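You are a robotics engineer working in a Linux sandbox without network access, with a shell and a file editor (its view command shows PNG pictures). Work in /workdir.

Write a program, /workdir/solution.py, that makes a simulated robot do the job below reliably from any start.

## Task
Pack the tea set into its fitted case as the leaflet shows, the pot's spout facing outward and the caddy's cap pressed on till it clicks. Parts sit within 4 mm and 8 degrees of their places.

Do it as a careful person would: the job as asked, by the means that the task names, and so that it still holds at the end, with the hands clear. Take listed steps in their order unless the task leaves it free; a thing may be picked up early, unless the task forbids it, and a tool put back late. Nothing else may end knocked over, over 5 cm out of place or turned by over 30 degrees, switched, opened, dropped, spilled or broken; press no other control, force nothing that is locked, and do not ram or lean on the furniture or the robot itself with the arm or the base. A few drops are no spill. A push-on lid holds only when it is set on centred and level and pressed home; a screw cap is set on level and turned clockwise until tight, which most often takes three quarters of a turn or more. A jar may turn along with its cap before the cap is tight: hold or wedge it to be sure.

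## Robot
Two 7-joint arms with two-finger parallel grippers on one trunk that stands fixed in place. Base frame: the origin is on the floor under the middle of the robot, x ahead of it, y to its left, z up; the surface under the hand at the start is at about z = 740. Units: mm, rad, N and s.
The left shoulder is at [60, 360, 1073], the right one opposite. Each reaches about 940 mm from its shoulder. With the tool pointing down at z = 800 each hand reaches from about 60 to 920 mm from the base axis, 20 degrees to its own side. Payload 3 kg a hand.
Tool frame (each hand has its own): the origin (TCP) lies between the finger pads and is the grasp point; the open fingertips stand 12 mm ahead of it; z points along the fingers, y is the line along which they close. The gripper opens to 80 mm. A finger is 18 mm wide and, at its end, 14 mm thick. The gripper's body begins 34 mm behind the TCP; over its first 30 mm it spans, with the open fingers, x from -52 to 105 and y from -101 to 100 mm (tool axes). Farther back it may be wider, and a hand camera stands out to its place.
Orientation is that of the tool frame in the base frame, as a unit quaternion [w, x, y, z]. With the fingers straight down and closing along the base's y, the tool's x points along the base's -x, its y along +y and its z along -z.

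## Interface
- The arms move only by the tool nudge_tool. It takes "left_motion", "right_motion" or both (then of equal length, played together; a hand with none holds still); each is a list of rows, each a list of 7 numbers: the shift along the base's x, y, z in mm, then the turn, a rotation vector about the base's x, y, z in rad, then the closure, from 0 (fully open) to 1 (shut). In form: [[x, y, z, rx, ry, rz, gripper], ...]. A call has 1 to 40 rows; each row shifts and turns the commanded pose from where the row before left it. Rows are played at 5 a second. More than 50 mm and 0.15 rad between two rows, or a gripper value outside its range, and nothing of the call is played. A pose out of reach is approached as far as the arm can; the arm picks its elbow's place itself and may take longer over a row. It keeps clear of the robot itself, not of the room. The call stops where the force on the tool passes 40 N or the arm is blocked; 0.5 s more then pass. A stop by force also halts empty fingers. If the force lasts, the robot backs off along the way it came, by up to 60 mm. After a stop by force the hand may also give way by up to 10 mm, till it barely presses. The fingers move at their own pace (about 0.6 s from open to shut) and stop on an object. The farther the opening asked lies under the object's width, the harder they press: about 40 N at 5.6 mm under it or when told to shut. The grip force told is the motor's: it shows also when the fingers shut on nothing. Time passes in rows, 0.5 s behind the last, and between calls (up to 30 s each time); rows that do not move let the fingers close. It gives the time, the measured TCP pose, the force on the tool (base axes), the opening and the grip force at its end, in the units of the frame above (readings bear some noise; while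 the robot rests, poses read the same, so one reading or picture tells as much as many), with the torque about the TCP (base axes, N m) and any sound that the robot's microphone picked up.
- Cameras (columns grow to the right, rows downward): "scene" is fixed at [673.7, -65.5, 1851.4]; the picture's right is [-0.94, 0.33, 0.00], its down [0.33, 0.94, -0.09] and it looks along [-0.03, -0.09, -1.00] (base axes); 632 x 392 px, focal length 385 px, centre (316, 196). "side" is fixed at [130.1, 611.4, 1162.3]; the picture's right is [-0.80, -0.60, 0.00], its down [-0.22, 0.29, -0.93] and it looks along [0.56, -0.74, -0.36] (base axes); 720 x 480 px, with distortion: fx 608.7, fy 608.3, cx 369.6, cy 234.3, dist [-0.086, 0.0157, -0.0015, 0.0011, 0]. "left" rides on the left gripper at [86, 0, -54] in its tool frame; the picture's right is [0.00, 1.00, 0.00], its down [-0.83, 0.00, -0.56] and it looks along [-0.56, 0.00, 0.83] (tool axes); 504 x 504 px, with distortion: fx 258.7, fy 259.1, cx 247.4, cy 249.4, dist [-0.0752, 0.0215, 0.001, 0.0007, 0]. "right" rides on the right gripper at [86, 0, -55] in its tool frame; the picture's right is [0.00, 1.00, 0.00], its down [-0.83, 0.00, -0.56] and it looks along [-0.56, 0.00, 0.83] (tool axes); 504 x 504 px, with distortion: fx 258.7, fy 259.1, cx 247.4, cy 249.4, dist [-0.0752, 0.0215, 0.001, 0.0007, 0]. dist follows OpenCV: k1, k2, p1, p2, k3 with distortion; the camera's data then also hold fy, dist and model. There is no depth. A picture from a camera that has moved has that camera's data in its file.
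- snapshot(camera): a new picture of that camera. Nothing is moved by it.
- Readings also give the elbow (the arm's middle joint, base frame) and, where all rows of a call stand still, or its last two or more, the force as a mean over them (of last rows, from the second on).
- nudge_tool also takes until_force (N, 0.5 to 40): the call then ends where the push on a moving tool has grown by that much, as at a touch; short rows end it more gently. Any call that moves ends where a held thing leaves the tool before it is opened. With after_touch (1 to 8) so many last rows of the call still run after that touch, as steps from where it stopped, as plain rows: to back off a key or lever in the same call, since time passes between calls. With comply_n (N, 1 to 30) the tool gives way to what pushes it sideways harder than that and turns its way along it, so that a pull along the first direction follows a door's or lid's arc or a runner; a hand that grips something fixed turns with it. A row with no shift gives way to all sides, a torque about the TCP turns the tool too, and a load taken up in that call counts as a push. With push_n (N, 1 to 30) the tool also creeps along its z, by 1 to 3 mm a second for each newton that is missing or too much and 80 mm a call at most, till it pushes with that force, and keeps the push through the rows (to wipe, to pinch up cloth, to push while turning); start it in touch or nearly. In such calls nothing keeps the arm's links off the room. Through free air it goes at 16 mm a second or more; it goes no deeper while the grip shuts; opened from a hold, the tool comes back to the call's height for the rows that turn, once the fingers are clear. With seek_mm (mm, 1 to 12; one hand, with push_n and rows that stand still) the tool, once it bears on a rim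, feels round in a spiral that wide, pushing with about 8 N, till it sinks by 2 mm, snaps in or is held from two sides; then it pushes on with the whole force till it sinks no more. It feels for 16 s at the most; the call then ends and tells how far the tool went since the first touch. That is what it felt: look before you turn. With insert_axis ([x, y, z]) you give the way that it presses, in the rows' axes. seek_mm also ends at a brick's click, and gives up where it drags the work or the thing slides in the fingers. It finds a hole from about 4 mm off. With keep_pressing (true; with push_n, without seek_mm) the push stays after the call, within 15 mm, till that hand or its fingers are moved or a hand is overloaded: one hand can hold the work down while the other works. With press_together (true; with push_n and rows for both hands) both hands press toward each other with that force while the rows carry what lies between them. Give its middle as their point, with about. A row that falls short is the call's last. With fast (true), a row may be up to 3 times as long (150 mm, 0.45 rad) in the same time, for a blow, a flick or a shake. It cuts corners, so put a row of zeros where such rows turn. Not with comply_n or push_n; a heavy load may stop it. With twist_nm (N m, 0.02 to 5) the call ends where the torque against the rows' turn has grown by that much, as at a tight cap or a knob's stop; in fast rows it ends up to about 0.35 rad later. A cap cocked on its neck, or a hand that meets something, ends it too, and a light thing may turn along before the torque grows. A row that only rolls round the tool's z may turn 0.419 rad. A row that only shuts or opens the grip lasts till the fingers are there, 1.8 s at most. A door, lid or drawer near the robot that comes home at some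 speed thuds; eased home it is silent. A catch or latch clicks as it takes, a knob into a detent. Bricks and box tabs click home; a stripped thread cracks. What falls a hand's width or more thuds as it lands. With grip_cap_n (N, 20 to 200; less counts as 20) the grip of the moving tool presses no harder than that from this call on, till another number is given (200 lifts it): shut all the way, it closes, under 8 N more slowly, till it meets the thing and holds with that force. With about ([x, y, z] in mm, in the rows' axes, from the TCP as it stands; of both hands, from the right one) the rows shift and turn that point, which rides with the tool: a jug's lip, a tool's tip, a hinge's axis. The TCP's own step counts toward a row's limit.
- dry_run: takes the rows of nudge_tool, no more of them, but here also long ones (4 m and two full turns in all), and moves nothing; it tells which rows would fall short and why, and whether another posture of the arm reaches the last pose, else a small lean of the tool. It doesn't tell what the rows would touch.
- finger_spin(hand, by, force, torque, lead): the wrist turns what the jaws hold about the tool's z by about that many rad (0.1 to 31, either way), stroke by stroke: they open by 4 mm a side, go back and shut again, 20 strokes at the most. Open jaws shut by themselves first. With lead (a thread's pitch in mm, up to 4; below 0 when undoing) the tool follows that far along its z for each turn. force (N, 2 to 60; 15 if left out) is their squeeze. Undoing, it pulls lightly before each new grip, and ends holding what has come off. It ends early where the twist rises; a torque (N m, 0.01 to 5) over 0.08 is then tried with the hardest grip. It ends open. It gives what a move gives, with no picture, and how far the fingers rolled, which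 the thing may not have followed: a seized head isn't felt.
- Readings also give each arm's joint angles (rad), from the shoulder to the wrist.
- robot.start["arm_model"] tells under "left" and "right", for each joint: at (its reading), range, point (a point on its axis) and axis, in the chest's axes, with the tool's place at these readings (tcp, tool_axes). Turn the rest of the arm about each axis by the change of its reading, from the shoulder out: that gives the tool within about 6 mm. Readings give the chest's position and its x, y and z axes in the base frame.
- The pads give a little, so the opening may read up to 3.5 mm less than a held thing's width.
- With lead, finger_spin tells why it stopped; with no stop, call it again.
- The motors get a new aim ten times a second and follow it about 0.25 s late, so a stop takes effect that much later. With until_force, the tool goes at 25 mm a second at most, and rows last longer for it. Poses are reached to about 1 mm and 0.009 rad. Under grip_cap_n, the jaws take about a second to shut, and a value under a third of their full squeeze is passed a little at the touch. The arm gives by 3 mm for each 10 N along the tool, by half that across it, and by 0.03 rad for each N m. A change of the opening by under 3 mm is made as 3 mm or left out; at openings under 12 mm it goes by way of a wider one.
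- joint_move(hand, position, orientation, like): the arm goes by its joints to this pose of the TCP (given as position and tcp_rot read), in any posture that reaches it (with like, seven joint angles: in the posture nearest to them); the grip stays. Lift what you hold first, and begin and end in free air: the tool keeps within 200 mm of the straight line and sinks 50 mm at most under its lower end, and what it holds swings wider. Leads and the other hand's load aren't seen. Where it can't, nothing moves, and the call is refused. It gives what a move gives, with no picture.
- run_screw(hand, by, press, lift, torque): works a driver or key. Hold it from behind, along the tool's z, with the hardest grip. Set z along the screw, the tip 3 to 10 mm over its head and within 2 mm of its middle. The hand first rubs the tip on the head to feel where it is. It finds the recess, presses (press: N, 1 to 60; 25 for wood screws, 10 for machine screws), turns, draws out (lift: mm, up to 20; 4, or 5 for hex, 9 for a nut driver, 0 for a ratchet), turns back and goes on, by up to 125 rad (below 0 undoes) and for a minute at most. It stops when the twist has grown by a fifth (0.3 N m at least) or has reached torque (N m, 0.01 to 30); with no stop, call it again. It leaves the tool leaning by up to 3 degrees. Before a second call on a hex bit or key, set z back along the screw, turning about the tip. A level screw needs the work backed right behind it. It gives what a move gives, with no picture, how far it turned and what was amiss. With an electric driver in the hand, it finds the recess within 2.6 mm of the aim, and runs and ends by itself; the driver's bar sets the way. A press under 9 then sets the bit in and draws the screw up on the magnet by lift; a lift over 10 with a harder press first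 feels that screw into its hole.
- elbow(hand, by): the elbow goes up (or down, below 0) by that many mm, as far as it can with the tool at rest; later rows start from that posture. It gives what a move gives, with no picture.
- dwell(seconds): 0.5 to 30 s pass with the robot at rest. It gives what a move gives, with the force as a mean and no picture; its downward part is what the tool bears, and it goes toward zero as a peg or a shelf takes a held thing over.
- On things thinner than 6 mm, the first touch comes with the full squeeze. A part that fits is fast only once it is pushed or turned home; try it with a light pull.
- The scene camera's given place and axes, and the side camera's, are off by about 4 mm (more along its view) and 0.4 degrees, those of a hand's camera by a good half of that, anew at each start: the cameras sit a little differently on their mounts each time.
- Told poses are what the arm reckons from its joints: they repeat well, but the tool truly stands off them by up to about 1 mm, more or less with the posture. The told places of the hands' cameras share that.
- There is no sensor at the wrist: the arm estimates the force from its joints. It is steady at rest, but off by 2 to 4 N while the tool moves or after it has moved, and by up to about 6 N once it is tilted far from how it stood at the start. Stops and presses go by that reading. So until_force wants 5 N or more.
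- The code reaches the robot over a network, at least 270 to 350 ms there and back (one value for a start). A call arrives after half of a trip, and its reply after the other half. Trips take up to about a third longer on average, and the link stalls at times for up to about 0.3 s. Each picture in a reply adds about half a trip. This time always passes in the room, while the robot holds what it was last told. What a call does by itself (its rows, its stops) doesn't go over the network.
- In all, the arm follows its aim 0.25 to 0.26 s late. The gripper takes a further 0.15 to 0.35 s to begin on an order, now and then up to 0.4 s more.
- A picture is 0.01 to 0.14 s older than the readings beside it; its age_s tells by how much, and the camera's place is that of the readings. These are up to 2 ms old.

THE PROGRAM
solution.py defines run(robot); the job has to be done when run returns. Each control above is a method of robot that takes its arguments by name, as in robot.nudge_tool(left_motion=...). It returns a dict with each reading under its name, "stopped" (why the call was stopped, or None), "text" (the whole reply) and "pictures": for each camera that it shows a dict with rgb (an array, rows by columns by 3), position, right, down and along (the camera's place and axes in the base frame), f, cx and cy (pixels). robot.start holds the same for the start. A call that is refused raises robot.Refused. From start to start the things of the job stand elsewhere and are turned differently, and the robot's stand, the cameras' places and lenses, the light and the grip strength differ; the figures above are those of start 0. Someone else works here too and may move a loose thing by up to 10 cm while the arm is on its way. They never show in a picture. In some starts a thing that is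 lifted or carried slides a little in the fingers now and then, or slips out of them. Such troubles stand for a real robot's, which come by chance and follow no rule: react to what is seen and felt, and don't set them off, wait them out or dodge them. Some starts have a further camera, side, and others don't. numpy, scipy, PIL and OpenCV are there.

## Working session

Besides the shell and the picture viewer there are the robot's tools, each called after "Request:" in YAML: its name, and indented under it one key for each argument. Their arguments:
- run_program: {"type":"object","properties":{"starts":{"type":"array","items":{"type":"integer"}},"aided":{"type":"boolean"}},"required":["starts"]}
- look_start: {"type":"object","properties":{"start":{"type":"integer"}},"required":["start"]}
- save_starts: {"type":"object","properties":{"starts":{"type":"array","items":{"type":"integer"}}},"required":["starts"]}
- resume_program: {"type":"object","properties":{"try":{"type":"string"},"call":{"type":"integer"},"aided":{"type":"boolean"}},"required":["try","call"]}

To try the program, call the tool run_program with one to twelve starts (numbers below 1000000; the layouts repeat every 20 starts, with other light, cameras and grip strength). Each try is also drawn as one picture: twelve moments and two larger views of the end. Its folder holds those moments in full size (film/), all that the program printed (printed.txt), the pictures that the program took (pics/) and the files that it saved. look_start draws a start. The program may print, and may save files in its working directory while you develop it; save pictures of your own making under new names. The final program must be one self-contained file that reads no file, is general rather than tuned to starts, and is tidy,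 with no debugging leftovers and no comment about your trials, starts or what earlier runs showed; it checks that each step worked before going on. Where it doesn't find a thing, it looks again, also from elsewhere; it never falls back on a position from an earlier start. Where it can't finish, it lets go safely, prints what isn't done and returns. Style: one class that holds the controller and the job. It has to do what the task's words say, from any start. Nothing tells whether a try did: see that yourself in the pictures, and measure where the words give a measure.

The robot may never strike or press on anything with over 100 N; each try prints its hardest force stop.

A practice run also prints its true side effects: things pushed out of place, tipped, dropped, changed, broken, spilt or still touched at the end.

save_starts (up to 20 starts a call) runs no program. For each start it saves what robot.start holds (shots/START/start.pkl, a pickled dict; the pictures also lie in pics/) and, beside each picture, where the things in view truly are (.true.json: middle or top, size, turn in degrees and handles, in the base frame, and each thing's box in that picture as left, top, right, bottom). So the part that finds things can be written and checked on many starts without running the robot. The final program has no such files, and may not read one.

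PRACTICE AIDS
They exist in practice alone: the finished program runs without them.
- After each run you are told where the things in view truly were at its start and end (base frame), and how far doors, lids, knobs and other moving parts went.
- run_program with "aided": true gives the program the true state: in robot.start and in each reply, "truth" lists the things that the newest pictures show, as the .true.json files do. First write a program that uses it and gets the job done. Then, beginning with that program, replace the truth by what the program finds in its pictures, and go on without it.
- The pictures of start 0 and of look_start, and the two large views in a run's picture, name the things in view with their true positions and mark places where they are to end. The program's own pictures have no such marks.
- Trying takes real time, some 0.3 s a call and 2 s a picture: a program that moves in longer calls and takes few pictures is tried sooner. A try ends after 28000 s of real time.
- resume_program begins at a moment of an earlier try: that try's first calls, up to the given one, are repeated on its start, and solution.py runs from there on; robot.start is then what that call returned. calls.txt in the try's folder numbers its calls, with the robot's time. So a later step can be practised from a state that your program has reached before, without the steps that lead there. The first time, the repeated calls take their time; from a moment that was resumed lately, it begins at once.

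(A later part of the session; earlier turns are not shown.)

View /workdir/view/a.jpg

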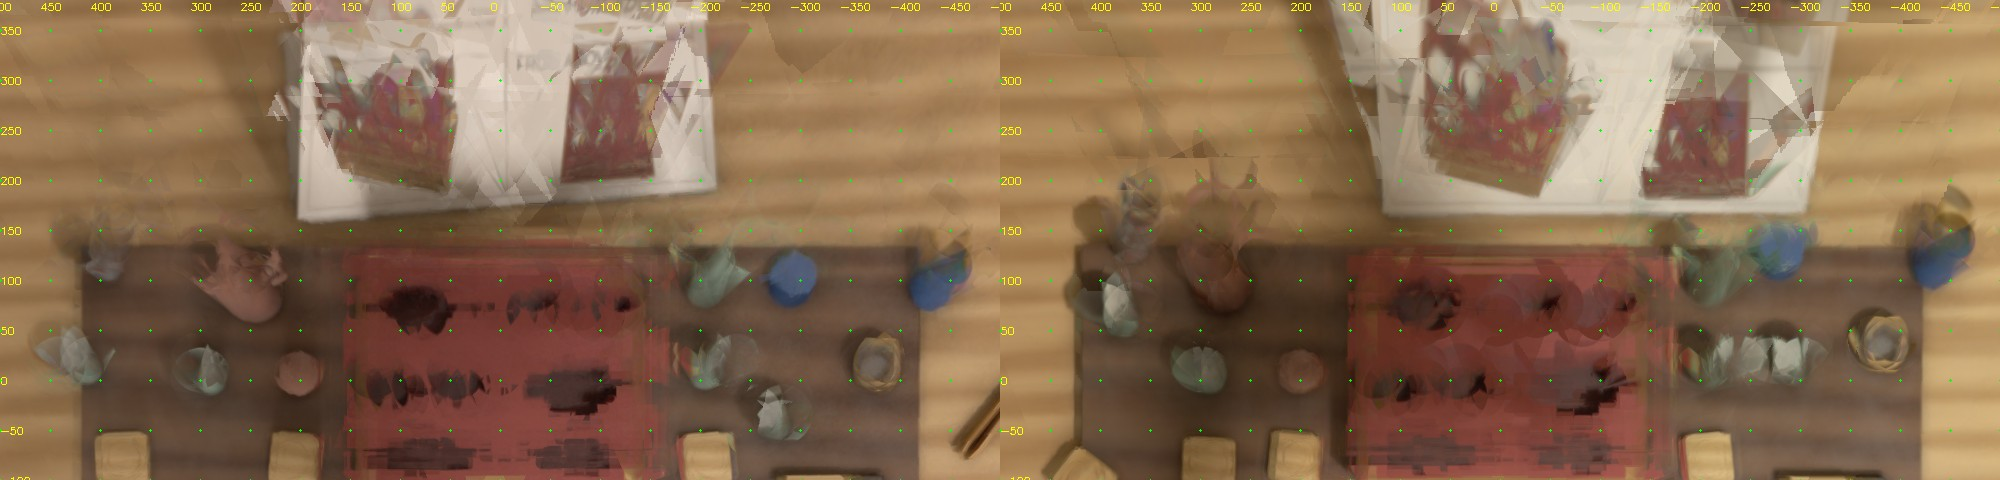

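```bash
cd /workdir; ls; wc -l src/* dev/*
```

```text
dev
pics
runs
shots
solution.py
src
start0
view
  166 src/p1.py
   94 src/p2.py
  178 src/p3.py
  438 dev/SRC.py
   38 dev/base.py
   37 dev/cal1.pkl
   58 dev/cal1.py
   76 dev/cal2.py
   19 dev/cam.py
  215 dev/core.py
   36 dev/data.py
  110 dev/exp4.py
   22 dev/m.py
   10 dev/m2.py
   14 dev/t1.py
 1511 total
```

```bash
cd /workdir; cat src/p1.py src/p2.py
```

```text
"""Packs the tea set into its fitted case in the order of the leaflet.

Lengths are in mm and poses are 4 x 4 matrices in the base frame. The parts and the case are found by
fitting their shapes to the edges in the hand cameras' pictures.
"""
from itertools import product
from types import SimpleNamespace as Record

import cv2
import numpy as np
from scipy.spatial.transform import Rotation

X, Y, Z = np.eye(3)


# ---------------------------------------------------------------- poses

def pose(position=(0, 0, 0), rotation=None):
    matrix = np.eye(4)
    matrix[:3, 3] = position
    if rotation is not None:
        matrix[:3, :3] = rotation
    return matrix


def turn(axis, degrees):
    return Rotation.from_rotvec(np.radians(degrees) * np.asarray(axis, float)).as_matrix()


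def carry(frame, points):
    return np.asarray(points, float) @ frame[:3, :3].T + frame[:3, 3]


def inverse(frame):
    return pose(-frame[:3, :3].T @ frame[:3, 3], frame[:3, :3].T)


def twisted(frame, twist):
    """The frame shifted by twist[:3] and turned about its own origin by twist[3:]."""
    return pose(frame[:3, 3] + twist[:3], Rotation.from_rotvec(twist[3:]).as_matrix() @ frame[:3, :3])


def twist_between(start, end):
    return np.r_[end[:3, 3] - start[:3, 3], Rotation.from_matrix(end[:3, :3] @ start[:3, :3].T).as_rotvec()]


def unit(vectors):
    return vectors / (np.linalg.norm(vectors, axis=-1, keepdims=True) + 1e-12)


def angle_between(a, b):
    return np.degrees(np.arccos(np.clip(unit(a) @ unit(b), -1, 1)))


# ---------------------------------------------------------------- shapes

def ring(radius, count=40):
    angles = np.arange(count) * 2 * np.pi / count
    return radius * np.c_[np.cos(angles), np.sin(angles)]


def oblong(half_x, half_y):
    return np.array([(1, 1), (-1, 1), (-1, -1), (1, -1)]) * np.array([half_x, half_y], float)


def rounded(half_x, half_y, radius):
    arc = np.radians([0, 22.5, 45, 67.5, 90])
    return np.vstack([np.array([sx * (half_x - radius), sy * (half_y - radius)])
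                      + radius * np.c_[np.cos(arc + k * np.pi / 2), np.sin(arc + k * np.pi / 2)]
                      for k, (sx, sy) in enumerate([(1, 1), (-1, 1), (-1, -1), (1, -1)])])


def stack(levels):
    """Rings and paints from (outline, height, paint of the band that follows)."""
    return (np.array([np.c_[outline, np.full(len(outline), z)] for outline, z, _ in levels]),
            [paint for _, _, paint in levels[:-1]])


def lathe(profile):
    return stack([(ring(r), z, paint) for r, z, paint in profile])


def bar(sections):
    """A bar along x from (x, cross-section in y and z, paint of the stretch that follows)."""
    ends = [(x, 0 * outline + outline.mean(0), paint) for x, outline, paint in (sections[0], sections[-1])]
    rings, paints = stack([(outline, x, paint) for x, outline, paint in ends[:1] + sections + ends[1:]])
    return np.roll(rings, 1, 2), paints


def tube(path, paint):
    """A round tube in the xz plane from (x, z, radius)."""
    path = np.array(path, float)
    centres = np.c_[path[:, 0], np.zeros(len(path)), path[:, 1]]
    across = np.cross(unit(np.gradient(centres, axis=0)), Y)
    circle = ring(1, 12)
    rings = centres[:, None] + path[:, 2, None, None] * (circle[:, :1] * Y + circle[:, 1:] * across[:, None])
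    ends = np.repeat(centres[[0, -1], None], 12, 1)
    return np.concatenate([ends[:1], rings, ends[1:]]), [paint] * (len(path) + 1)


def subdivide(starts, ends, step):
    """Points along segments, with their directions, lengths and segment numbers."""
    lengths = np.linalg.norm(ends - starts, axis=1)
    counts = np.ceil(lengths / step - 0.01).astype(int)
    owner = np.repeat(np.arange(len(starts)), counts)
    share = (np.arange(len(owner)) - (np.cumsum(counts) - counts)[owner] + 0.5) / counts[owner]
    points = starts[owner] + share[:, None] * (ends - starts)[owner]
    return points, unit(ends - starts)[owner], lengths[owner] / counts[owner], owner


def solid(*pieces):
    """Triangles, surface samples and edge samples of lofted pieces."""
    triangles, edges, skin = [], [], []
    for rings, paints in pieces:
        after = np.roll(rings, -1, 1)
        a, b, c, d = rings[:-1], after[:-1], after[1:], rings[1:]
        areas = np.cross(c - a, d - b) / 2
        normals = unit(areas)
        paints = np.repeat(np.array(paints)[:, None], rings.shape[1], 1)
        triangles += [np.stack(corners, 2).reshape(-1, 3, 3) for corners in ((a, b, c), (a, c, d))]
        for start, end, one, other, painted in (
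                (rings[1:-1], after[1:-1], normals[:-1], normals[1:], paints[:-1] != paints[1:]),
                (a, d, np.roll(normals, 1, 1), normals, np.zeros(paints.shape, bool))):
            points, tangents, lengths, owner = subdivide(start.reshape(-1, 3), end.reshape(-1, 3), 4.0)
            one, other = one.reshape(-1, 3)[owner], other.reshape(-1, 3)[owner]
            crease = np.sum(one * other, 1) < np.cos(np.radians(50))
            edges.append((points, tangents, lengths, one, other, np.maximum(painted.ravel()[owner], 0.4 * crease)))
        near, _, _, face = subdivide(a.reshape(-1, 3), d.reshape(-1, 3), 4.0)
        far = near + (b - a + c - d).reshape(-1, 3)[face] / 2
        points, _, _, row = subdivide(near, far, 4.0)
        skin.append((points, normals.reshape(-1, 3)[face][row], paints.ravel()[face][row]))
    triangles = np.concatenate(triangles)
    facing = np.cross(triangles[:, 1] - triangles[:, 0], triangles[:, 2] - triangles[:, 0])
    keep = np.linalg.norm(facing, axis=1) > 1e-6
    shape = Record(triangles=triangles[keep], facing=facing[keep])
    shape.points, shape.tangents, shape.lengths, shape.one, shape.other, shape.marked = map(np.concatenate, zip(*edges))
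    shape.skin, shape.normals, shape.paints = map(np.concatenate, zip(*skin))
    shape.corners = np.unique(shape.triangles.reshape(-1, 3).round(2), axis=0)
    shape.middle = (shape.corners.min(0) + shape.corners.max(0)) / 2
    shape.radius = np.linalg.norm(shape.corners - shape.middle, axis=1).max()
    return shape


def hidden(shape, eye, points):
    """Which points the shape hides from the eye (all in the shape's frame)."""
    corners = shape.triangles - eye
    depth = np.einsum('ij,ij->i', corners[:, 0], shape.facing)
    corners, facing, depth = corners[depth < 0], shape.facing[depth < 0], depth[depth < 0]
    rays = points - eye
    inside = (rays * (1 - 1.0 / np.linalg.norm(rays, axis=1, keepdims=True))) @ facing.T < depth
    for k in range(3):
        inside &= rays @ np.cross(corners[:, k], corners[:, (k + 1) % 3]).T <= 0
    return inside.any(1)


def outline(shape, eye):
    """Numbers and weights of the edge samples that show from the eye (in the shape's frame)."""
    rays = eye - shape.points
    one, other = np.einsum('ij,ij->i', rays, shape.one) > 0, np.einsum('ij,ij->i', rays, shape.other) > 0
    weights = np.where(one != other, 1.0, shape.marked * one)
    shown = np.flatnonzero(weights)
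    shown = shown[~hidden(shape, eye, shape.points[shown] + 0.3 * unit(shape.one[shown] + shape.other[shown]))]
    spans = np.linalg.norm(np.cross(shape.tangents[shown], unit(rays[shown])), axis=1) * shape.lengths[shown]
    return shown, weights[shown] * spans


# ---------------------------------------------------------------- the tea set

TABLE_HEIGHT = 740.0
TRAY_THICKNESS = 9.0
CASE_HEIGHT = 38.0


def jug_shape():
    lip = 4.3 * np.clip(1 - np.abs((np.arange(40) * 9 + 180) % 360 - 180) / 30, 0, 1)[:, None] ** 1.5 * ring(1)
    return solid(stack([(ring(0), 0, 'green'), (ring(17.9), 0, 'green'), (ring(23.2), 43.5, 'green'),
                        (ring(25) + lip, 58, 'green'), (ring(22.7) + lip, 58, 'green'), (ring(21.2), 43.5, 'green'),
                        (ring(16.5), 4.5, 'shade'), (ring(0), 4.5, 'shade')]))


def tongs_shape():
    arm = [(-60, 1.35, 1.35), (-46.5, 2.15, 2.15), (-12, 5.1, 1.5), (45, 6.3, 1.6), (60, 4.5, 1.5)]
    return solid(*[bar([(x, oblong(half, 7.5) + (side * y, 7.5), 'cane') for x, y, half in arm]) for side in (-1, 1)])


def brush_shape():
    sections = [(-55, 5.5, 6, 'bamboo'), (-52, 7, 7.5, 'bamboo'), (16, 7, 7.5, 'bamboo'), (18, 6.4, 6.4, 'brass'),
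                (25.3, 6.4, 6.4, 'bristle'), (54.5, 6.2, 6.2, 'bristle')]
    return solid(bar([(x, rounded(wide, high, 2.6) + (0, 7.5), paint) for x, wide, high, paint in sections]))


SHAPES = {
    'pot': solid(
        lathe([(0, 0, 'clay'), (26, 0, 'clay'), (29.3, 4, 'clay'), (29.4, 45, 'clay'), (27.6, 51.6, 'clay'),
               (17.4, 52, 'clay'), (17.3, 49, 'shade'), (26, 44, 'shade'), (0, 4, 'shade')]),
        tube([(28, 18.5, 4.5), (37, 23, 4.2), (45.5, 33.5, 3.6), (53.5, 42, 3)], 'clay'),
        tube([(-28, 42.6, 3), (-38.3, 45.5, 3), (-46.5, 41.5, 3), (-47.8, 29.5, 3), (-40.6, 20, 3), (-28, 15.2, 3)],
             'clay')),
    'jug': jug_shape(),
    'caddy': solid(lathe([(0, 0, 'blue'), (22, 0, 'blue'), (22, 48, 'brass'), (21.2, 50.5, 'brass'),
                          (19, 60, 'brass'), (18.2, 60, 'shade'), (19.5, 43, 'shade'), (0, 43, 'shade')])),
    'cap': solid(lathe([(0, 13, 'blue'), (20, 13, 'blue'), (21, 0, 'blue'), (22.3, 0, 'blue'), (22.3, 14.2, 'blue'),
                        (20.8, 15.2, 'blue'), (0, 15.2, 'blue')])),
    'sieve': solid(lathe([(0, 0, 'steel'), (15, 0, 'steel'), (21.5, 13, 'bamboo'), (27, 13, 'bamboo'),
                          (27, 22, 'bamboo'), (22.4, 22, 'bamboo'), (19.6, 12, 'steel'), (14.2, 1.2, 'steel'),
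                          (0, 1.2, 'steel')])),
    'infuser': solid(lathe([(0, 0, 'steel'), (15.3, 0, 'steel'), (16.3, 29.5, 'steel'), (20.5, 29.5, 'steel'),
                            (20.5, 38.3, 'steel'), (16.8, 38.3, 'steel'), (14.2, 2, 'steel'), (0, 2, 'steel')])),
    'lid': solid(lathe([(0, 0, 'clay'), (14.5, 0, 'clay'), (14.5, 7, 'clay'), (21, 7, 'clay'), (21, 9, 'clay'),
                        (5.6, 12.6, 'clay'), (6.4, 22.4, 'clay'), (3.8, 23.7, 'clay'), (0, 24.2, 'clay')])),
    'cup': solid(lathe([(0, 0, 'green'), (14.5, 0, 'green'), (25, 36, 'glaze'), (23.8, 36, 'glaze'),
                        (14.7, 2.5, 'glaze'), (0, 2.5, 'glaze')])),
    'saucer': solid(
        stack([(rounded(0, 0, 0), 0, 'bamboo'), (rounded(25, 25, 6.5), 0, 'bamboo'),
               (rounded(25, 25, 6.5), 8, 'bamboo'), (rounded(0, 0, 0), 8, 'bamboo')]),
        lathe([(19.1, 7.9, 'bamboo'), (19.1, 8.1, 'bamboo'), (17.5, 8.1, 'bamboo'), (17.5, 7.9, 'bamboo')])),
    'tongs': tongs_shape(),
    'brush': brush_shape(),
}

# The case's frame lies in the middle of the foam's top, the pot's pocket at +x and +y.
CASE_OUTLINE = oblong(102, 150)
FOAM_OUTLINE = oblong(97.1, 145.1)
POCKETS = [ring(30.5) + (52, 75), oblong(6.5, 56) + (52, 76), ring(22.5) + (52, -28), ring(22.9) + (52, -100),
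           ring(23.5) + (-19.2, 102), ring(23.5) + (-19.2, 36),
           oblong(26, 26) + (-19.2, -68), oblong(11.9, 48) + (-19.2, -68),
           oblong(9, 61) + (-76.2, 68), oblong(18, 15) + (-76.2, 68),
           oblong(8, 56) + (-76.2, -70), oblong(18, 15) + (-76.2, -70)]
TRAY_OUTLINE = oblong(120, 410)


def depth_in(polygon, points):
    """How far the points lie inside a convex, anticlockwise polygon (below 0: outside)."""
    inward = unit(np.roll(polygon, -1, 0) - polygon)[:, ::-1] * [-1, 1]
    return (points[:, :2] @ inward.T - np.sum(polygon * inward, 1)).min(1)


def depth_in_pockets(points):
    return np.max([depth_in(pocket, points) for pocket in POCKETS], 0)


def plate(border, holes, paint, step):
    """A flat, level shape with holes."""
    corners = [np.c_[polygon, np.zeros(len(polygon))] for polygon in [border] + holes]
    points, tangents, lengths, _ = subdivide(np.vstack(corners), np.vstack([np.roll(c, -1, 0) for c in corners]), 4.0)
    skin = np.array(list(product(*[np.arange(-half + 1, half, step) for half in border[0]], [0.0])))
    for hole in holes:
        keep = depth_in(hole, points) < 0.5
        points, tangents, lengths, skin = points[keep], tangents[keep], lengths[keep], skin[depth_in(hole, skin) < 0]
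    up = np.tile(Z, (len(points), 1))
    return Record(triangles=np.zeros((0, 3, 3)), facing=np.zeros((0, 3)), points=points, tangents=tangents,
                  lengths=lengths, one=up, other=up, marked=np.ones(len(points)), skin=skin,
                  normals=np.tile(Z, (len(skin), 1)), paints=np.full(len(skin), paint), corners=corners[0],
                  middle=np.zeros(3), radius=np.linalg.norm(border[0]))


CASE = plate(FOAM_OUTLINE, POCKETS, 'foam', 4.0)
TRAY = plate(TRAY_OUTLINE, [], 'tray', 7.0)
```

```bash
cd /workdir; cat src/p3.py dev/data.py
```

```text
# ---------------------------------------------------------------- the hand

FINGERTIP = 12.0
FULL_GAP = 80.0


def hand_boxes(narrow, wide):
    """Boxes (low and high corner, tool frame) round the hand with its fingers anywhere between two gaps."""
    boxes = [[(-21, -103, -70), (21, 103, -34)], [(-24, -105, -112), (24, 105, -70)],
             [(-53, -15, -84), (-21, 15, -43)], [(70, -15, -84), (108, 15, -45)], [(21, -7, -100), (70, 7, -66)],
             [(-50, -100, -155), (70, 100, -112)], [(-55, -55, -270), (55, 55, -155)]]
    for half, inner, outer, back, front in [(9, 0, 14, -3, FINGERTIP), (9.5, 0, 18, -9, -3),
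                                            (10.5, 8, 22, -15, -9), (10.5, 10, 26, -34, -15)]:
        boxes += [[(-half, narrow / 2 + inner, back), (half, wide / 2 + outer, front)],
                  [(-half, -wide / 2 - outer, back), (half, -narrow / 2 - inner, front)]]
    return np.array(boxes, float)


def box_corners(box):
    return np.array(list(product(*box.T)))


# ---------------------------------------------------------------- pictures

def make_view(picture, tool, camera, gap):
    """A hand camera's picture with its edge strengths and the pixels that the hand leaves free."""
    rgb = picture['rgb'].astype(np.float32)
    smooth = cv2.GaussianBlur(rgb, (0, 0), 0.7)
    light = cv2.GaussianBlur(rgb.mean(2), (0, 0), 4) + 25
    channels = smooth @ np.array([[0.33, 0.9, 0.4], [0.33, -0.9, 0.4], [0.33, 0, -0.8]], np.float32)
    gx, gy = (cv2.Scharr(channels, -1, *order) / (32 * light[..., None]) for order in ((1, 0), (0, 1)))
    view = Record(rgb=smooth, tensor=np.dstack([(gx * gx).sum(2), (gx * gy).sum(2), (gy * gy).sum(2)]),
                  tool=tool, camera=camera, focal=np.array([picture['f'], picture.get('fy', picture['f'])]),
                  centre=np.array([picture['cx'], picture['cy']]), dist=np.array(picture.get('dist', np.zeros(5))))
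    view.free = np.zeros(rgb.shape[:2], np.uint8)
    view.free[4:-4, 4:-4] = 1
    boxes = hand_boxes(gap, gap)
    for box in [boxes[0], *boxes[7:]]:
        corners = box_corners(box)
        points = np.vstack([corners, subdivide(corners[[0, 1, 4, 5]], corners[[2, 3, 6, 7]], 20.0)[0]])
        cv2.fillConvexPoly(view.free, cv2.convexHull(project(view, carry(tool, points)).astype(np.int32)), 0)
    view.free = cv2.erode(view.free, np.ones((7, 7), np.uint8))
    return view


def camera_pose(picture):
    axes = np.array([picture[key] for key in ('right', 'down', 'along')], float).T
    return pose(picture['position'], Rotation.from_matrix(axes).as_matrix())


def project(view, points):
    local = (points - view.camera[:3, 3]) @ view.camera[:3, :3]
    depth = np.maximum(local[..., 2], 1e-3)
    x, y = np.clip(local[..., 0] / depth, -3, 3), np.clip(local[..., 1] / depth, -3, 3)
    k1, k2, p1, p2, _ = view.dist
    r2 = x * x + y * y
    scale = 1 + r2 * (k1 + k2 * r2)
    return np.stack([x * scale + 2 * p1 * x * y + p2 * (r2 + 2 * x * x),
                     y * scale + p1 * (r2 + 2 * y * y) + 2 * p2 * x * y], -1) * view.focal + view.centre


def sample(image, pixels):
    pixels = pixels.astype(np.float32)
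    return cv2.remap(image, pixels[..., 0], pixels[..., 1], cv2.INTER_LINEAR)


def contrast(tensor, normals):
    """Strength of the picture's edges across the given normals, less that along them."""
    nx, ny = normals[..., 0], normals[..., 1]
    across = tensor[..., 0] * nx * nx + 2 * tensor[..., 1] * nx * ny + tensor[..., 2] * ny * ny
    return np.sqrt(np.maximum(across - 3 * (tensor[..., 0] + tensor[..., 2] - across), 0))


def match_edges(view, points, tangents, reach):
    """For model edge points: the offset of the picture's edge (px), its strength and px per mm."""
    pixels = project(view, points)
    along = unit(project(view, points + 0.5 * tangents) - pixels)
    normals = along[:, ::-1] * [-1, 1]
    steps = np.arange(-np.ceil(2 * reach) - 1, np.ceil(2 * reach) + 1.1, 1.0)
    lines = pixels[:, None] + steps[:, None] * normals[:, None]
    tensor = sum(sample(view.tensor, lines + side * along[:, None]) for side in (-1.2, 0, 1.2)) / 3
    profile = contrast(tensor, normals[:, None])
    before, middle, after = profile[:, :-2], profile[:, 1:-1], profile[:, 2:]
    peak = (middle > before) & (middle >= after)
    offsets = steps[1:-1] + np.where(peak, 0.5 * (after - before) / np.maximum(2 * middle - before - after, 1e-9), 0)
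    best = np.argmax(peak * np.sqrt(middle) * np.exp(-0.5 * (offsets / reach) ** 2), 1)
    rows = np.arange(len(points))
    slopes = np.stack([np.sum((project(view, points + 0.1 * axis) - pixels) * normals, 1) * 10 for axis in (X, Y, Z)], 1)
    return offsets[rows, best], (peak * middle)[rows, best], slopes


def look_up(image, pixels):
    pixels = np.rint(pixels).astype(int)
    return image[np.clip(pixels[..., 1], 0, image.shape[0] - 1), np.clip(pixels[..., 0], 0, image.shape[1] - 1)]


def in_sight(view, points, blockers):
    """Which points show in the view past the hand and the blockers, a list of (shape, frame)."""
    eye = view.camera[:3, 3]
    shown = look_up(view.free, project(view, points)) > 0
    rays = unit(points - eye)
    for shape, frame in blockers:
        local_eye, local = carry(inverse(frame), eye), carry(inverse(frame), points)
        if shape is CASE:
            below = np.flatnonzero(shown & (local[:, 2] < -0.5))
            crossing = local_eye + (local[below] - local_eye) * (local_eye[2] / (local_eye[2] - local[below, 2:]))
            inside = depth_in(CASE_OUTLINE, local[below]) > 0
            shown[below] = np.where(inside, depth_in_pockets(crossing) > 1, depth_in(CASE_OUTLINE, crossing) < -1)
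        else:
            near = np.linalg.norm(np.cross(carry(frame, shape.middle) - eye, rays), axis=1) < shape.radius
            near = np.flatnonzero(shown & near)
            if len(near):
                shown[near] = ~hidden(shape, local_eye, local[near])
    return shown


def edges_in_sight(view, shape, frame, blockers):
    """Numbers and weights of the shape's edge samples that show in the view."""
    if np.linalg.norm(project(view, carry(frame, shape.middle)) - view.centre) > 330 + 2 * shape.radius:
        return np.zeros(0, int), np.zeros(0)
    numbers, weights = outline(shape, carry(inverse(frame), view.camera[:3, 3]))
    shown = in_sight(view, carry(frame, shape.points[numbers]), blockers)
    return numbers[shown], weights[shown]


def edge_equations(view, shape, frame, numbers, weights, reach):
    """Rows (px per twist of the frame), offsets (px) and weights of the edge samples' matches."""
    points = carry(frame, shape.points[numbers])
    offsets, strengths, slopes = match_edges(view, points, shape.tangents[numbers] @ frame[:3, :3].T, reach)
    trust = strengths ** 2 / (strengths ** 2 + 0.03 ** 2) / (1 + (2 * offsets / max(reach, 1.5)) ** 2)
    return np.c_[slopes, np.cross(points - frame[:3, 3], slopes)], offsets, weights * trust / 4


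def fit(shape, frame, views, spread, reaches, blockers=(), expected=None, axes=np.eye(3)):
    """The shape's pose that matches the views' edges.

    spread is how far (mm, degrees) it may lie from the expected pose along and about the given axes.
    """
    expected = frame if expected is None else expected
    scaled = np.kron(np.eye(2), axes.T) / np.r_[spread[:3], np.radians(spread[3:])][:, None]
    prior = scaled.T @ scaled
    for step, reach in enumerate(reaches):
        if step % 2 == 0:
            sights = [(view, *edges_in_sight(view, shape, frame, blockers)) for view in views]
        matrix, vector = prior.copy(), prior @ twist_between(frame, expected)
        for view, numbers, weights in sights:
            if len(numbers):
                rows, offsets, trust = edge_equations(view, shape, frame, numbers, weights, reach)
                matrix += rows.T @ (rows * trust[:, None])
                vector += rows.T @ (offsets * trust)
        frame = twisted(frame, np.linalg.solve(matrix, vector))
    return frame


def calibrate(views, case):
    """The case's pose and the twist of the camera on its mount (camera axes) that make the views agree."""
    told = [view.camera for view in views]
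    prior = 1 / np.r_[100, 100, 1, 1e-4, 1e-4, 1, [3] * 3, [0.005] * 3, ([0.4] * 3 + [0.0007] * 3) * len(views)] ** 2
    first, state = case, np.zeros(len(prior))
    for reach in (8, 8, 6, 4, 3, 2, 2, 1.5, 1, 1, 1):
        matrix, vector = np.diag(prior), -prior * state
        for k, view in enumerate(views):
            own = slice(12 + 6 * k, 18 + 6 * k)
            view.camera = told[k] @ twisted(pose(), state[6:12] + state[own])
            numbers, weights = edges_in_sight(view, CASE, case, ())
            if len(numbers):
                moves, offsets, trust = edge_equations(view, CASE, case, numbers, weights, reach)
                turns = moves[:, 3:] + np.cross(case[:3, 3] - view.camera[:3, 3], moves[:, :3])
                rows = np.zeros((len(moves), len(prior)))
                rows[:, :6] = moves
                rows[:, 6:12] = rows[:, own] = -np.c_[moves[:, :3] @ told[k][:3, :3], turns @ told[k][:3, :3]]
                matrix += rows.T @ (rows * trust[:, None])
                vector += rows.T @ (offsets * trust)
        state += np.linalg.solve(matrix, vector)
        case = twisted(first, state[:6])
    return case, twisted(pose(), state[6:12])


import sys,pickle,glob,json,time
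_src=''.join(open(f).read() for f in sorted(glob.glob('/workdir/src/p[1-4].py')))
exec(compile(_src,'SRC','exec')); open('/workdir/dev/SRC.py','w').write(_src)
np.set_printoptions(precision=2,suppress=True,linewidth=170)
NAME={'pot':'pot','infuser':'infuser','lid':'lid','jug':'jug','sieve':'sieve','caddy':'caddy','cup':'cup','saucer':'saucer','tongs':'tongs','brush':'brush'}
def toolof(r,h):
    q=r[h+'_tcp_rot']; return pose(r[h+'_position'],Rotation.from_quat(q[1:]+q[:1]).as_matrix())
def load(n,verbose=False):
    L=pickle.load(open(glob.glob(f'/workdir/runs/006_start{n}/log.pkl')[0],'rb')); S=L.pop()['start']
    truth={}
    for l in L:
        for t in l['snap']['truth']: truth[(t['name'],tuple(t['centre']))]=t
    truth=list(truth.values())
    lid=[t for t in truth if 'lid' in t['name']][0]['centre']; case0=pose([lid[0]-4.8,lid[1]-200,787])
    out=Record(truth=truth,views=[],L=L,S=S)
    for h in ('right','left'):
        mount=inverse(toolof(S,h))@camera_pose(S['pictures'][h])
        mk=lambda l,corr: make_view(l['pic'],camera_pose(l['pic'])@inverse(mount),camera_pose(l['pic'])@corr,80)
        case,corr=calibrate([mk(l,pose()) for l in L if l['cam']==h and l['tag']=='case'],case0)
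        if verbose: print(n,h,twist_between(case0,case)*[1,1,1,57,57,57],twist_between(pose(),corr)*[1,1,1,57,57,57],mount[:3,3],(mount@corr)[:3,3])
        for l in L:
            if l['cam']==h:
                v=mk(l,corr); v.tag=l['tag']; v.hand=h; out.views.append(v)
    out.case=case
    return out
STARTS=[24,25,26,27,28,29,30,34]
def show(v,items,scale=2):
    im=cv2.resize(v.rgb[:,:,::-1],None,fx=scale,fy=scale,interpolation=cv2.INTER_CUBIC); im=(255*(im.clip(0,255)/255)**.65).astype(np.uint8)
    c,_=cv2.findContours(cv2.resize(v.free,None,fx=scale,fy=scale,interpolation=0),cv2.RETR_LIST,cv2.CHAIN_APPROX_SIMPLE); cv2.drawContours(im,c,-1,(255,255,0),1)
    for k,(shape,T) in enumerate(items):
        i,w=edges_in_sight(v,shape,T,items[:k]+items[k+1:])
        for u in project(v,carry(T,shape.points[i])): cv2.circle(im,tuple((((u+.5)*scale-.5)*16).round().astype(int).tolist()),12,(255,0,255),-1,cv2.LINE_AA,4)
    return im[::-1,::-1].copy()
def mosaic(ims,n,path='/workdir/view/a.jpg'):
    ims=list(ims); ims+=[ims[0]*0]*(-len(ims)%n)
    cv2.imwrite(path,np.vstack([np.hstack(ims[i:i+n]) for i in range(0,len(ims),n)]),[1,90])
```

```bash
cd /workdir; cat dev/base.py dev/exp4.py solution.py | head -230; cat dev/t1.py; ls runs runs/006_start24 start0/pics
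```

```text
import numpy as np, cv2, pickle, time
from scipy.spatial.transform import Rotation as Rot
DOWN=np.diag([-1.,1.,-1.])
def rz(a): return Rot.from_euler('z',a,degrees=True).as_matrix()
def ry(a): return Rot.from_euler('y',a,degrees=True).as_matrix()
def rx(a): return Rot.from_euler('x',a,degrees=True).as_matrix()
class B:
    def __init__(s,robot):
        s.r=robot; s.last=robot.start; s.grip={'left':0.,'right':0.}; s.n=0; s.log=[]
    def pose(s,h):
        q=s.last[h+'_tcp_rot']
        return np.array(s.last[h+'_position'],float),Rot.from_quat([q[1],q[2],q[3],q[0]]).as_matrix()
    def rows(s,h,p,R,step=45,g=None):
        p0,R0=s.pose(h)
        if R is None: R=R0
        d=np.array(p,float)-p0; w=Rot.from_matrix(R@R0.T).as_rotvec()
        n=int(max(1,np.ceil(np.linalg.norm(d)/step),np.ceil(np.linalg.norm(w)/0.14)))
        if g is not None: s.grip[h]=g
        return [[*map(float,d/n),*map(float,w/n),s.grip[h]]]*n
    def go(s,h,p,R=None,step=45,g=None,**k):
        rows=s.rows(h,p,R,step,g)
        t=time.time()
        s.last=s.r.nudge_tool(**{h+'_motion':rows},**k)
        print('go',h,np.round(p,1),'->',s.last[h+'_position'],s.last['stopped'],s.last[h+'_wrist_force'],list(s.last.get('pictures',{})),s.last['time_s'],round(time.time()-t,2))
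        return s.last
    def snap(s,c,tag=''):
        r=s.r.snapshot(camera=c)
        p=r['pictures'][c]
        s.log.append(dict(tag=tag,cam=c,pic=p,read={k:v for k,v in s.last.items() if k not in('pictures',)},snap={k:v for k,v in r.items() if k!='pictures'}))
        return p
    def aim(s,h,target,dist,tilt,yaw=0):
        """camera looks at target from dist; tilt = angle of the view from straight down"""
        R=rz(yaw)@ry(-(tilt-34.2))@DOWN
        al=R@np.array([-0.5625,0,0.8268])
        cam=np.array(target,float)-al*dist
        return s.go(h,cam-R@np.array([86,0,-55.]),R)
    def save(s):
        pickle.dump(s.log,open('log.pkl','wb'))
import numpy as np, cv2, pickle, time
from scipy.spatial.transform import Rotation as Rot
DOWN=np.diag([-1.,1.,-1.])
def rz(a): return Rot.from_euler('z',a,degrees=True).as_matrix()
def ry(a): return Rot.from_euler('y',a,degrees=True).as_matrix()
def rx(a): return Rot.from_euler('x',a,degrees=True).as_matrix()
class B:
    def __init__(s,robot):
        s.r=robot; s.last=robot.start; s.grip={'left':0.,'right':0.}; s.n=0; s.log=[]
    def pose(s,h):
        q=s.last[h+'_tcp_rot']
        return np.array(s.last[h+'_position'],float),Rot.from_quat([q[1],q[2],q[3],q[0]]).as_matrix()
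    def rows(s,h,p,R,step=45,g=None):
        p0,R0=s.pose(h)
        if R is None: R=R0
        d=np.array(p,float)-p0; w=Rot.from_matrix(R@R0.T).as_rotvec()
        n=int(max(1,np.ceil(np.linalg.norm(d)/step),np.ceil(np.linalg.norm(w)/0.14)))
        if g is not None: s.grip[h]=g
        return [[*map(float,d/n),*map(float,w/n),s.grip[h]]]*n
    def go(s,h,p,R=None,step=45,g=None,**k):
        rows=s.rows(h,p,R,step,g)
        t=time.time()
        s.last=s.r.nudge_tool(**{h+'_motion':rows},**k)
        print('go',h,np.round(p,1),'->',s.last[h+'_position'],s.last['stopped'],s.last[h+'_wrist_force'],list(s.last.get('pictures',{})),s.last['time_s'],round(time.time()-t,2))
        return s.last
    def snap(s,c,tag=''):
        r=s.r.snapshot(camera=c)
        p=r['pictures'][c]
        s.log.append(dict(tag=tag,cam=c,pic=p,read={k:v for k,v in s.last.items() if k not in('pictures',)},snap={k:v for k,v in r.items() if k!='pictures'}))
        return p
    def aim(s,h,target,dist,tilt,yaw=0):
        """camera looks at target from dist; tilt = angle of the view from straight down"""
        R=rz(yaw)@ry(-(tilt-34.2))@DOWN
        al=R@np.array([-0.5625,0,0.8268])
        cam=np.array(target,float)-al*dist
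        return s.go(h,cam-R@np.array([86,0,-55.]),R)
    def save(s):
        pickle.dump(s.log,open('log.pkl','wb'))
import builtins
LOG=open('log.txt','w')
def print(*a): builtins.print(*a,file=LOG,flush=True)
def run(robot):
    b=B(robot)
    def show(tag,h): 
        l=b.last; print(tag,l[h+'_position'],l[h+'_tcp_rot'],'F',l[h+'_wrist_force'],'gap',l[h+'_finger_gap'],l[h+'_gripper_force'],l['stopped'],l['time_s'],{k:v for k,v in l.items() if 'sound' in k or 'hear' in k})
    def raw(h,rows,**k):
        b.last=robot.nudge_tool(**{h+'_motion':[list(map(float,r))+[0]*(6-len(r))+[b.grip[h]] for r in rows]},**k)
    def fine(h,p,R):
        b.go(h,p,R)
        for i in range(2):
            b.last=robot.dwell(seconds=.5)
            if np.abs(b.pose(h)[0]-p).max()<.3: break
            b.go(h,p,R)
    def grip(h,gap,**k):
        b.grip[h]=1-gap/80; raw(h,[[0,0,0]],**k); show('grip',h)
    try:
        h='right'
        b.go('left',[450,350,1000],DOWN)
        b.go(h,[600,-300,900],DOWN)
        for i in range(2): b.last=robot.dwell(seconds=.5); show('dwell',h)
        for d in ([0,0,0],[0,0,0],[.5,0,0],[.5,0,0],[-.5,0,0],[0,.5,0],[0,-.5,0]):
            raw(h,[d]); show(d,h)
        raw(h,[[0,0,-20]]*2+[[0,0,0]]*3); show('settled',h); b.last=robot.dwell(seconds=.5); show('dwell',h)
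        def pp(name,h,src,zs,yaw0,w,dst,yaw1,zlow,pre=12,rel=8,press=0):
            print('=====',name)
            R0=rz(yaw0)@DOWN; R1=rz(yaw1)@DOWN
            b.grip[h]=1-min(80,w+pre)/80
            b.go(h,[*b.pose(h)[0][:2],890],None)
            b.go(h,[*src,880],R0); b.snap(h,name+' above')
            fine(h,np.array([*src,zs+12.]),R0)
            grip(h,0,grip_cap_n=40); b.last=robot.dwell(seconds=.5); show('held',h); b.snap(h,name+' held')
            b.go(h,[*src,900],R0); show('lifted',h); b.snap(h,name+' lifted')
            if name in('lid','sieve','infuser','cap'):
                o='left' if h=='right' else 'right'; sg=1 if o=='left' else -1
                b.go(h,[520,0,980],DOWN); b.go(o,[480,sg*300,980],rz(-sg*90)@DOWN)
                b.aim(o,[520,0,965],215,90,-sg*80); b.snap(o,name+' under')
                b.go(o,[480,sg*300,980],rz(-sg*80)@DOWN); b.go(o,[450,sg*350,1000],DOWN)
            b.go(h,[*dst,900],R1)
            fine(h,np.array([*dst,zlow+12.]),R1); b.snap(h,name+' hover')
            raw(h,[[0,0,-2]]*25,until_force=7); show('touch',h); print(b.last['text'][:0],[l for l in b.last['text'].split('\n') if not l.startswith(('left_','right_','chest'))])
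            b.last=robot.dwell(seconds=.5); show('dwell',h); b.snap(h,name+' down')
            if press:
                for i in range(3):
                    raw(h,[[0,0,-1]]*15,until_force=press); show('press',h); print([l for l in b.last['text'].split('\n') if not l.startswith(('left_','right_','chest'))])
                    if b.last[h+'_wrist_force'][2]>25: break
            grip(h,w+rel); b.go(h,[*dst,890],R1); b.snap(h,name+' done')
            print([ (t['name'],t['centre'],t['yaw'],t['tilt'],t['foot_top_z']) for t in b.last.get('truth',[]) if name in t['name'] and abs(t['centre'][1]+50)<150])
        cx,cy=573.2,-49.9
        r,l='right','left'
        def park(h): b.go(h,[450,350 if h==l else -350,1000],DOWN)
        pp('caddy',r,(670,-425),749+36,0,44,(cx+52,cy-100),0,830)
        pp('jug',r,(679,-243),749+44,-77+0,50,(cx+52,cy-28),-90,838)
        pp('sieve',r,(585,-425),749+14.5,0,54,(cx+52,cy-28),0,840)
        pp('cap',r,(664,-327),749+3,0,44,(cx+52,cy-100),0,835,press=12)
        pp('cup',r,(580,-255),749+29,0,50,(cx-19,cy+36),0,822)
        pp('cup',r,(585,-340),749+29,0,50,(cx-19,cy+36),0,840)
        pp('saucer',r,(495,-255),749+1.5,6,50,(cx-19,cy-68),0,793,rel=4)
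        pp('tongs',r,(515,-380),749+9,-90,14,(cx-76,cy+68),-90,803,pre=20)
        pp('brush',r,(472,-380),749+9,-90,14,(cx-76,cy-70),-90,803,pre=20)
        park(r)
        pp('pot',l,(684.5,184),749+34,77.4,59,(cx+52,cy+75),-90,826)
        pp('infuser',l,(699,303),749+31,0,41,(cx+52,cy+75),0,860)
        pp('lid',l,(578,150),749+14,0,13,(cx+52,cy+75),0,842,pre=20)
        pp('saucer',l,(495,155),749+1.5,-6,50,(cx-19,cy-68),0,793,rel=4)
        pp('saucer',l,(490,240),749+1.5,-2,50,(cx-19,cy-68),0,793,rel=4)
        for yaw,tilt,d in [(0,0,260),(0,45,260),(-70,50,230)]:
            b.aim(l,[575,-50,800],d,tilt,yaw); b.snap(l,'end')
        park(l)
    finally:
        b.save()
import numpy as np, cv2, pickle, time
from scipy.spatial.transform import Rotation as Rot
DOWN=np.diag([-1.,1.,-1.])
def rz(a): return Rot.from_euler('z',a,degrees=True).as_matrix()
def ry(a): return Rot.from_euler('y',a,degrees=True).as_matrix()
def rx(a): return Rot.from_euler('x',a,degrees=True).as_matrix()
class B:
    def __init__(s,robot):
        s.r=robot; s.last=robot.start; s.grip={'left':0.,'right':0.}; s.n=0; s.log=[]
    def pose(s,h):
        q=s.last[h+'_tcp_rot']
        return np.array(s.last[h+'_position'],float),Rot.from_quat([q[1],q[2],q[3],q[0]]).as_matrix()
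    def rows(s,h,p,R,step=45,g=None):
        p0,R0=s.pose(h)
        if R is None: R=R0
        d=np.array(p,float)-p0; w=Rot.from_matrix(R@R0.T).as_rotvec()
        n=int(max(1,np.ceil(np.linalg.norm(d)/step),np.ceil(np.linalg.norm(w)/0.14)))
        if g is not None: s.grip[h]=g
        return [[*map(float,d/n),*map(float,w/n),s.grip[h]]]*n
    def go(s,h,p,R=None,step=45,g=None,**k):
        rows=s.rows(h,p,R,step,g)
        t=time.time()
        s.last=s.r.nudge_tool(**{h+'_motion':rows},**k)
        print('go',h,np.round(p,1),'->',s.last[h+'_position'],s.last['stopped'],s.last[h+'_wrist_force'],list(s.last.get('pictures',{})),s.last['time_s'],round(time.time()-t,2))
        return s.last
    def snap(s,c,tag=''):
        r=s.r.snapshot(camera=c)
        p=r['pictures'][c]
        s.log.append(dict(tag=tag,cam=c,pic=p,read={k:v for k,v in s.last.items() if k not in('pictures',)},snap={k:v for k,v in r.items() if k!='pictures'}))
        return p
    def aim(s,h,target,dist,tilt,yaw=0):
        """camera looks at target from dist; tilt = angle of the view from straight down"""
        R=rz(yaw)@ry(-(tilt-34.2))@DOWN
        al=R@np.array([-0.5625,0,0.8268])
        cam=np.array(target,float)-al*dist
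        return s.go(h,cam-R@np.array([86,0,-55.]),R)
    def save(s):
        pickle.dump(s.log,open('log.pkl','wb'))
import builtins
LOG=open('log.txt','w')
def print(*a): builtins.print(*a,file=LOG,flush=True)
def run(robot):
    b=B(robot)
    lid=[t for t in robot.start['truth'] if 'lid' in t['name']][0]['centre']
    c=np.array([lid[0]-4.8,lid[1]-200,787])
    def cam(h,p,tilt,yaw,tag):
        R=rz(yaw)@ry(-(tilt-34.2))@DOWN
        rows=b.rows(h,np.array(p)-R@np.array([86,0,-55.]),R)
        b.last=robot.nudge_tool(**{h+'_motion':rows+[[0]*7]*2}); print(tag,b.last['stopped'],b.last[h+'_position'],b.last[h+'_joint angles']); b.snap(h,tag)
    try:
        b.go('left',[400,400,1080],DOWN)
        cam('right',[450,-60,1140],22,0,'lookout')
        for h,s in (('right',-1),('left',1)):
            for d,tilt,yaw in [((-60,0,230),15,0),((-150,0,170),40,0),((-30,s*110,180),30,-s*80),((-70,-s*90,180),30,s*45)]:
                cam(h,c+d,tilt,yaw,'case')
            for dx,dy in [(-10,230),(-10,430),(-110,430),(-110,230),(-210,230),(-210,430)]:
                cam(h,c+[dx,s*dy,235],23,0,'survey')
            b.go(h,[400,s*400,1080],DOWN)
    finally:
        b.log.append(dict(tag='start',start=robot.start))
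        b.save()
from data import *
ims=[]
for n in STARTS:
    d=load(n,True)
    if n in(24,29):
        v,u=np.mgrid[0:480,0:1000]; P=carry(d.case,np.stack([380-v*1.0,500-u*1.0,-38+0*u],-1))
        R=[np.where(look_up(x.free,project(x,P))[...,None]>0,sample(x.rgb,project(x,P)),np.nan) for x in d.views]
        import warnings; warnings.simplefilter('ignore')
        im=np.nan_to_num(np.nanmedian(R,0))[:,:,::-1]; im=(255*(im.clip(0,255)/255)**.65).astype(np.uint8).copy()
        for k in range(-500,501,50):
            cv2.putText(im,str(k),(500-k-10,10),0,.35,(0,255,255),1); cv2.putText(im,str(k),(0,380-k+4),0,.35,(0,255,255),1)
            for k2 in range(-100,381,50): cv2.circle(im,(500-k,380-k2),1,(0,255,0),-1)
        ims.append(im)
mosaic(ims,2)
runs:
002_start11
003_start11
004_start11
005_start11
006_start24
006_start25
006_start26
006_start27
006_start28
006_start29
006_start30
006_start34

runs/006_start24:
calls.txt
film
film.png
log.pkl
log.txt
pics
printed.txt
solution.py

start0/pics:
000_left.json
000_left.png
000_right.json
000_right.png
000_scene.json
000_scene.png
000_side.json
000_side.png
```

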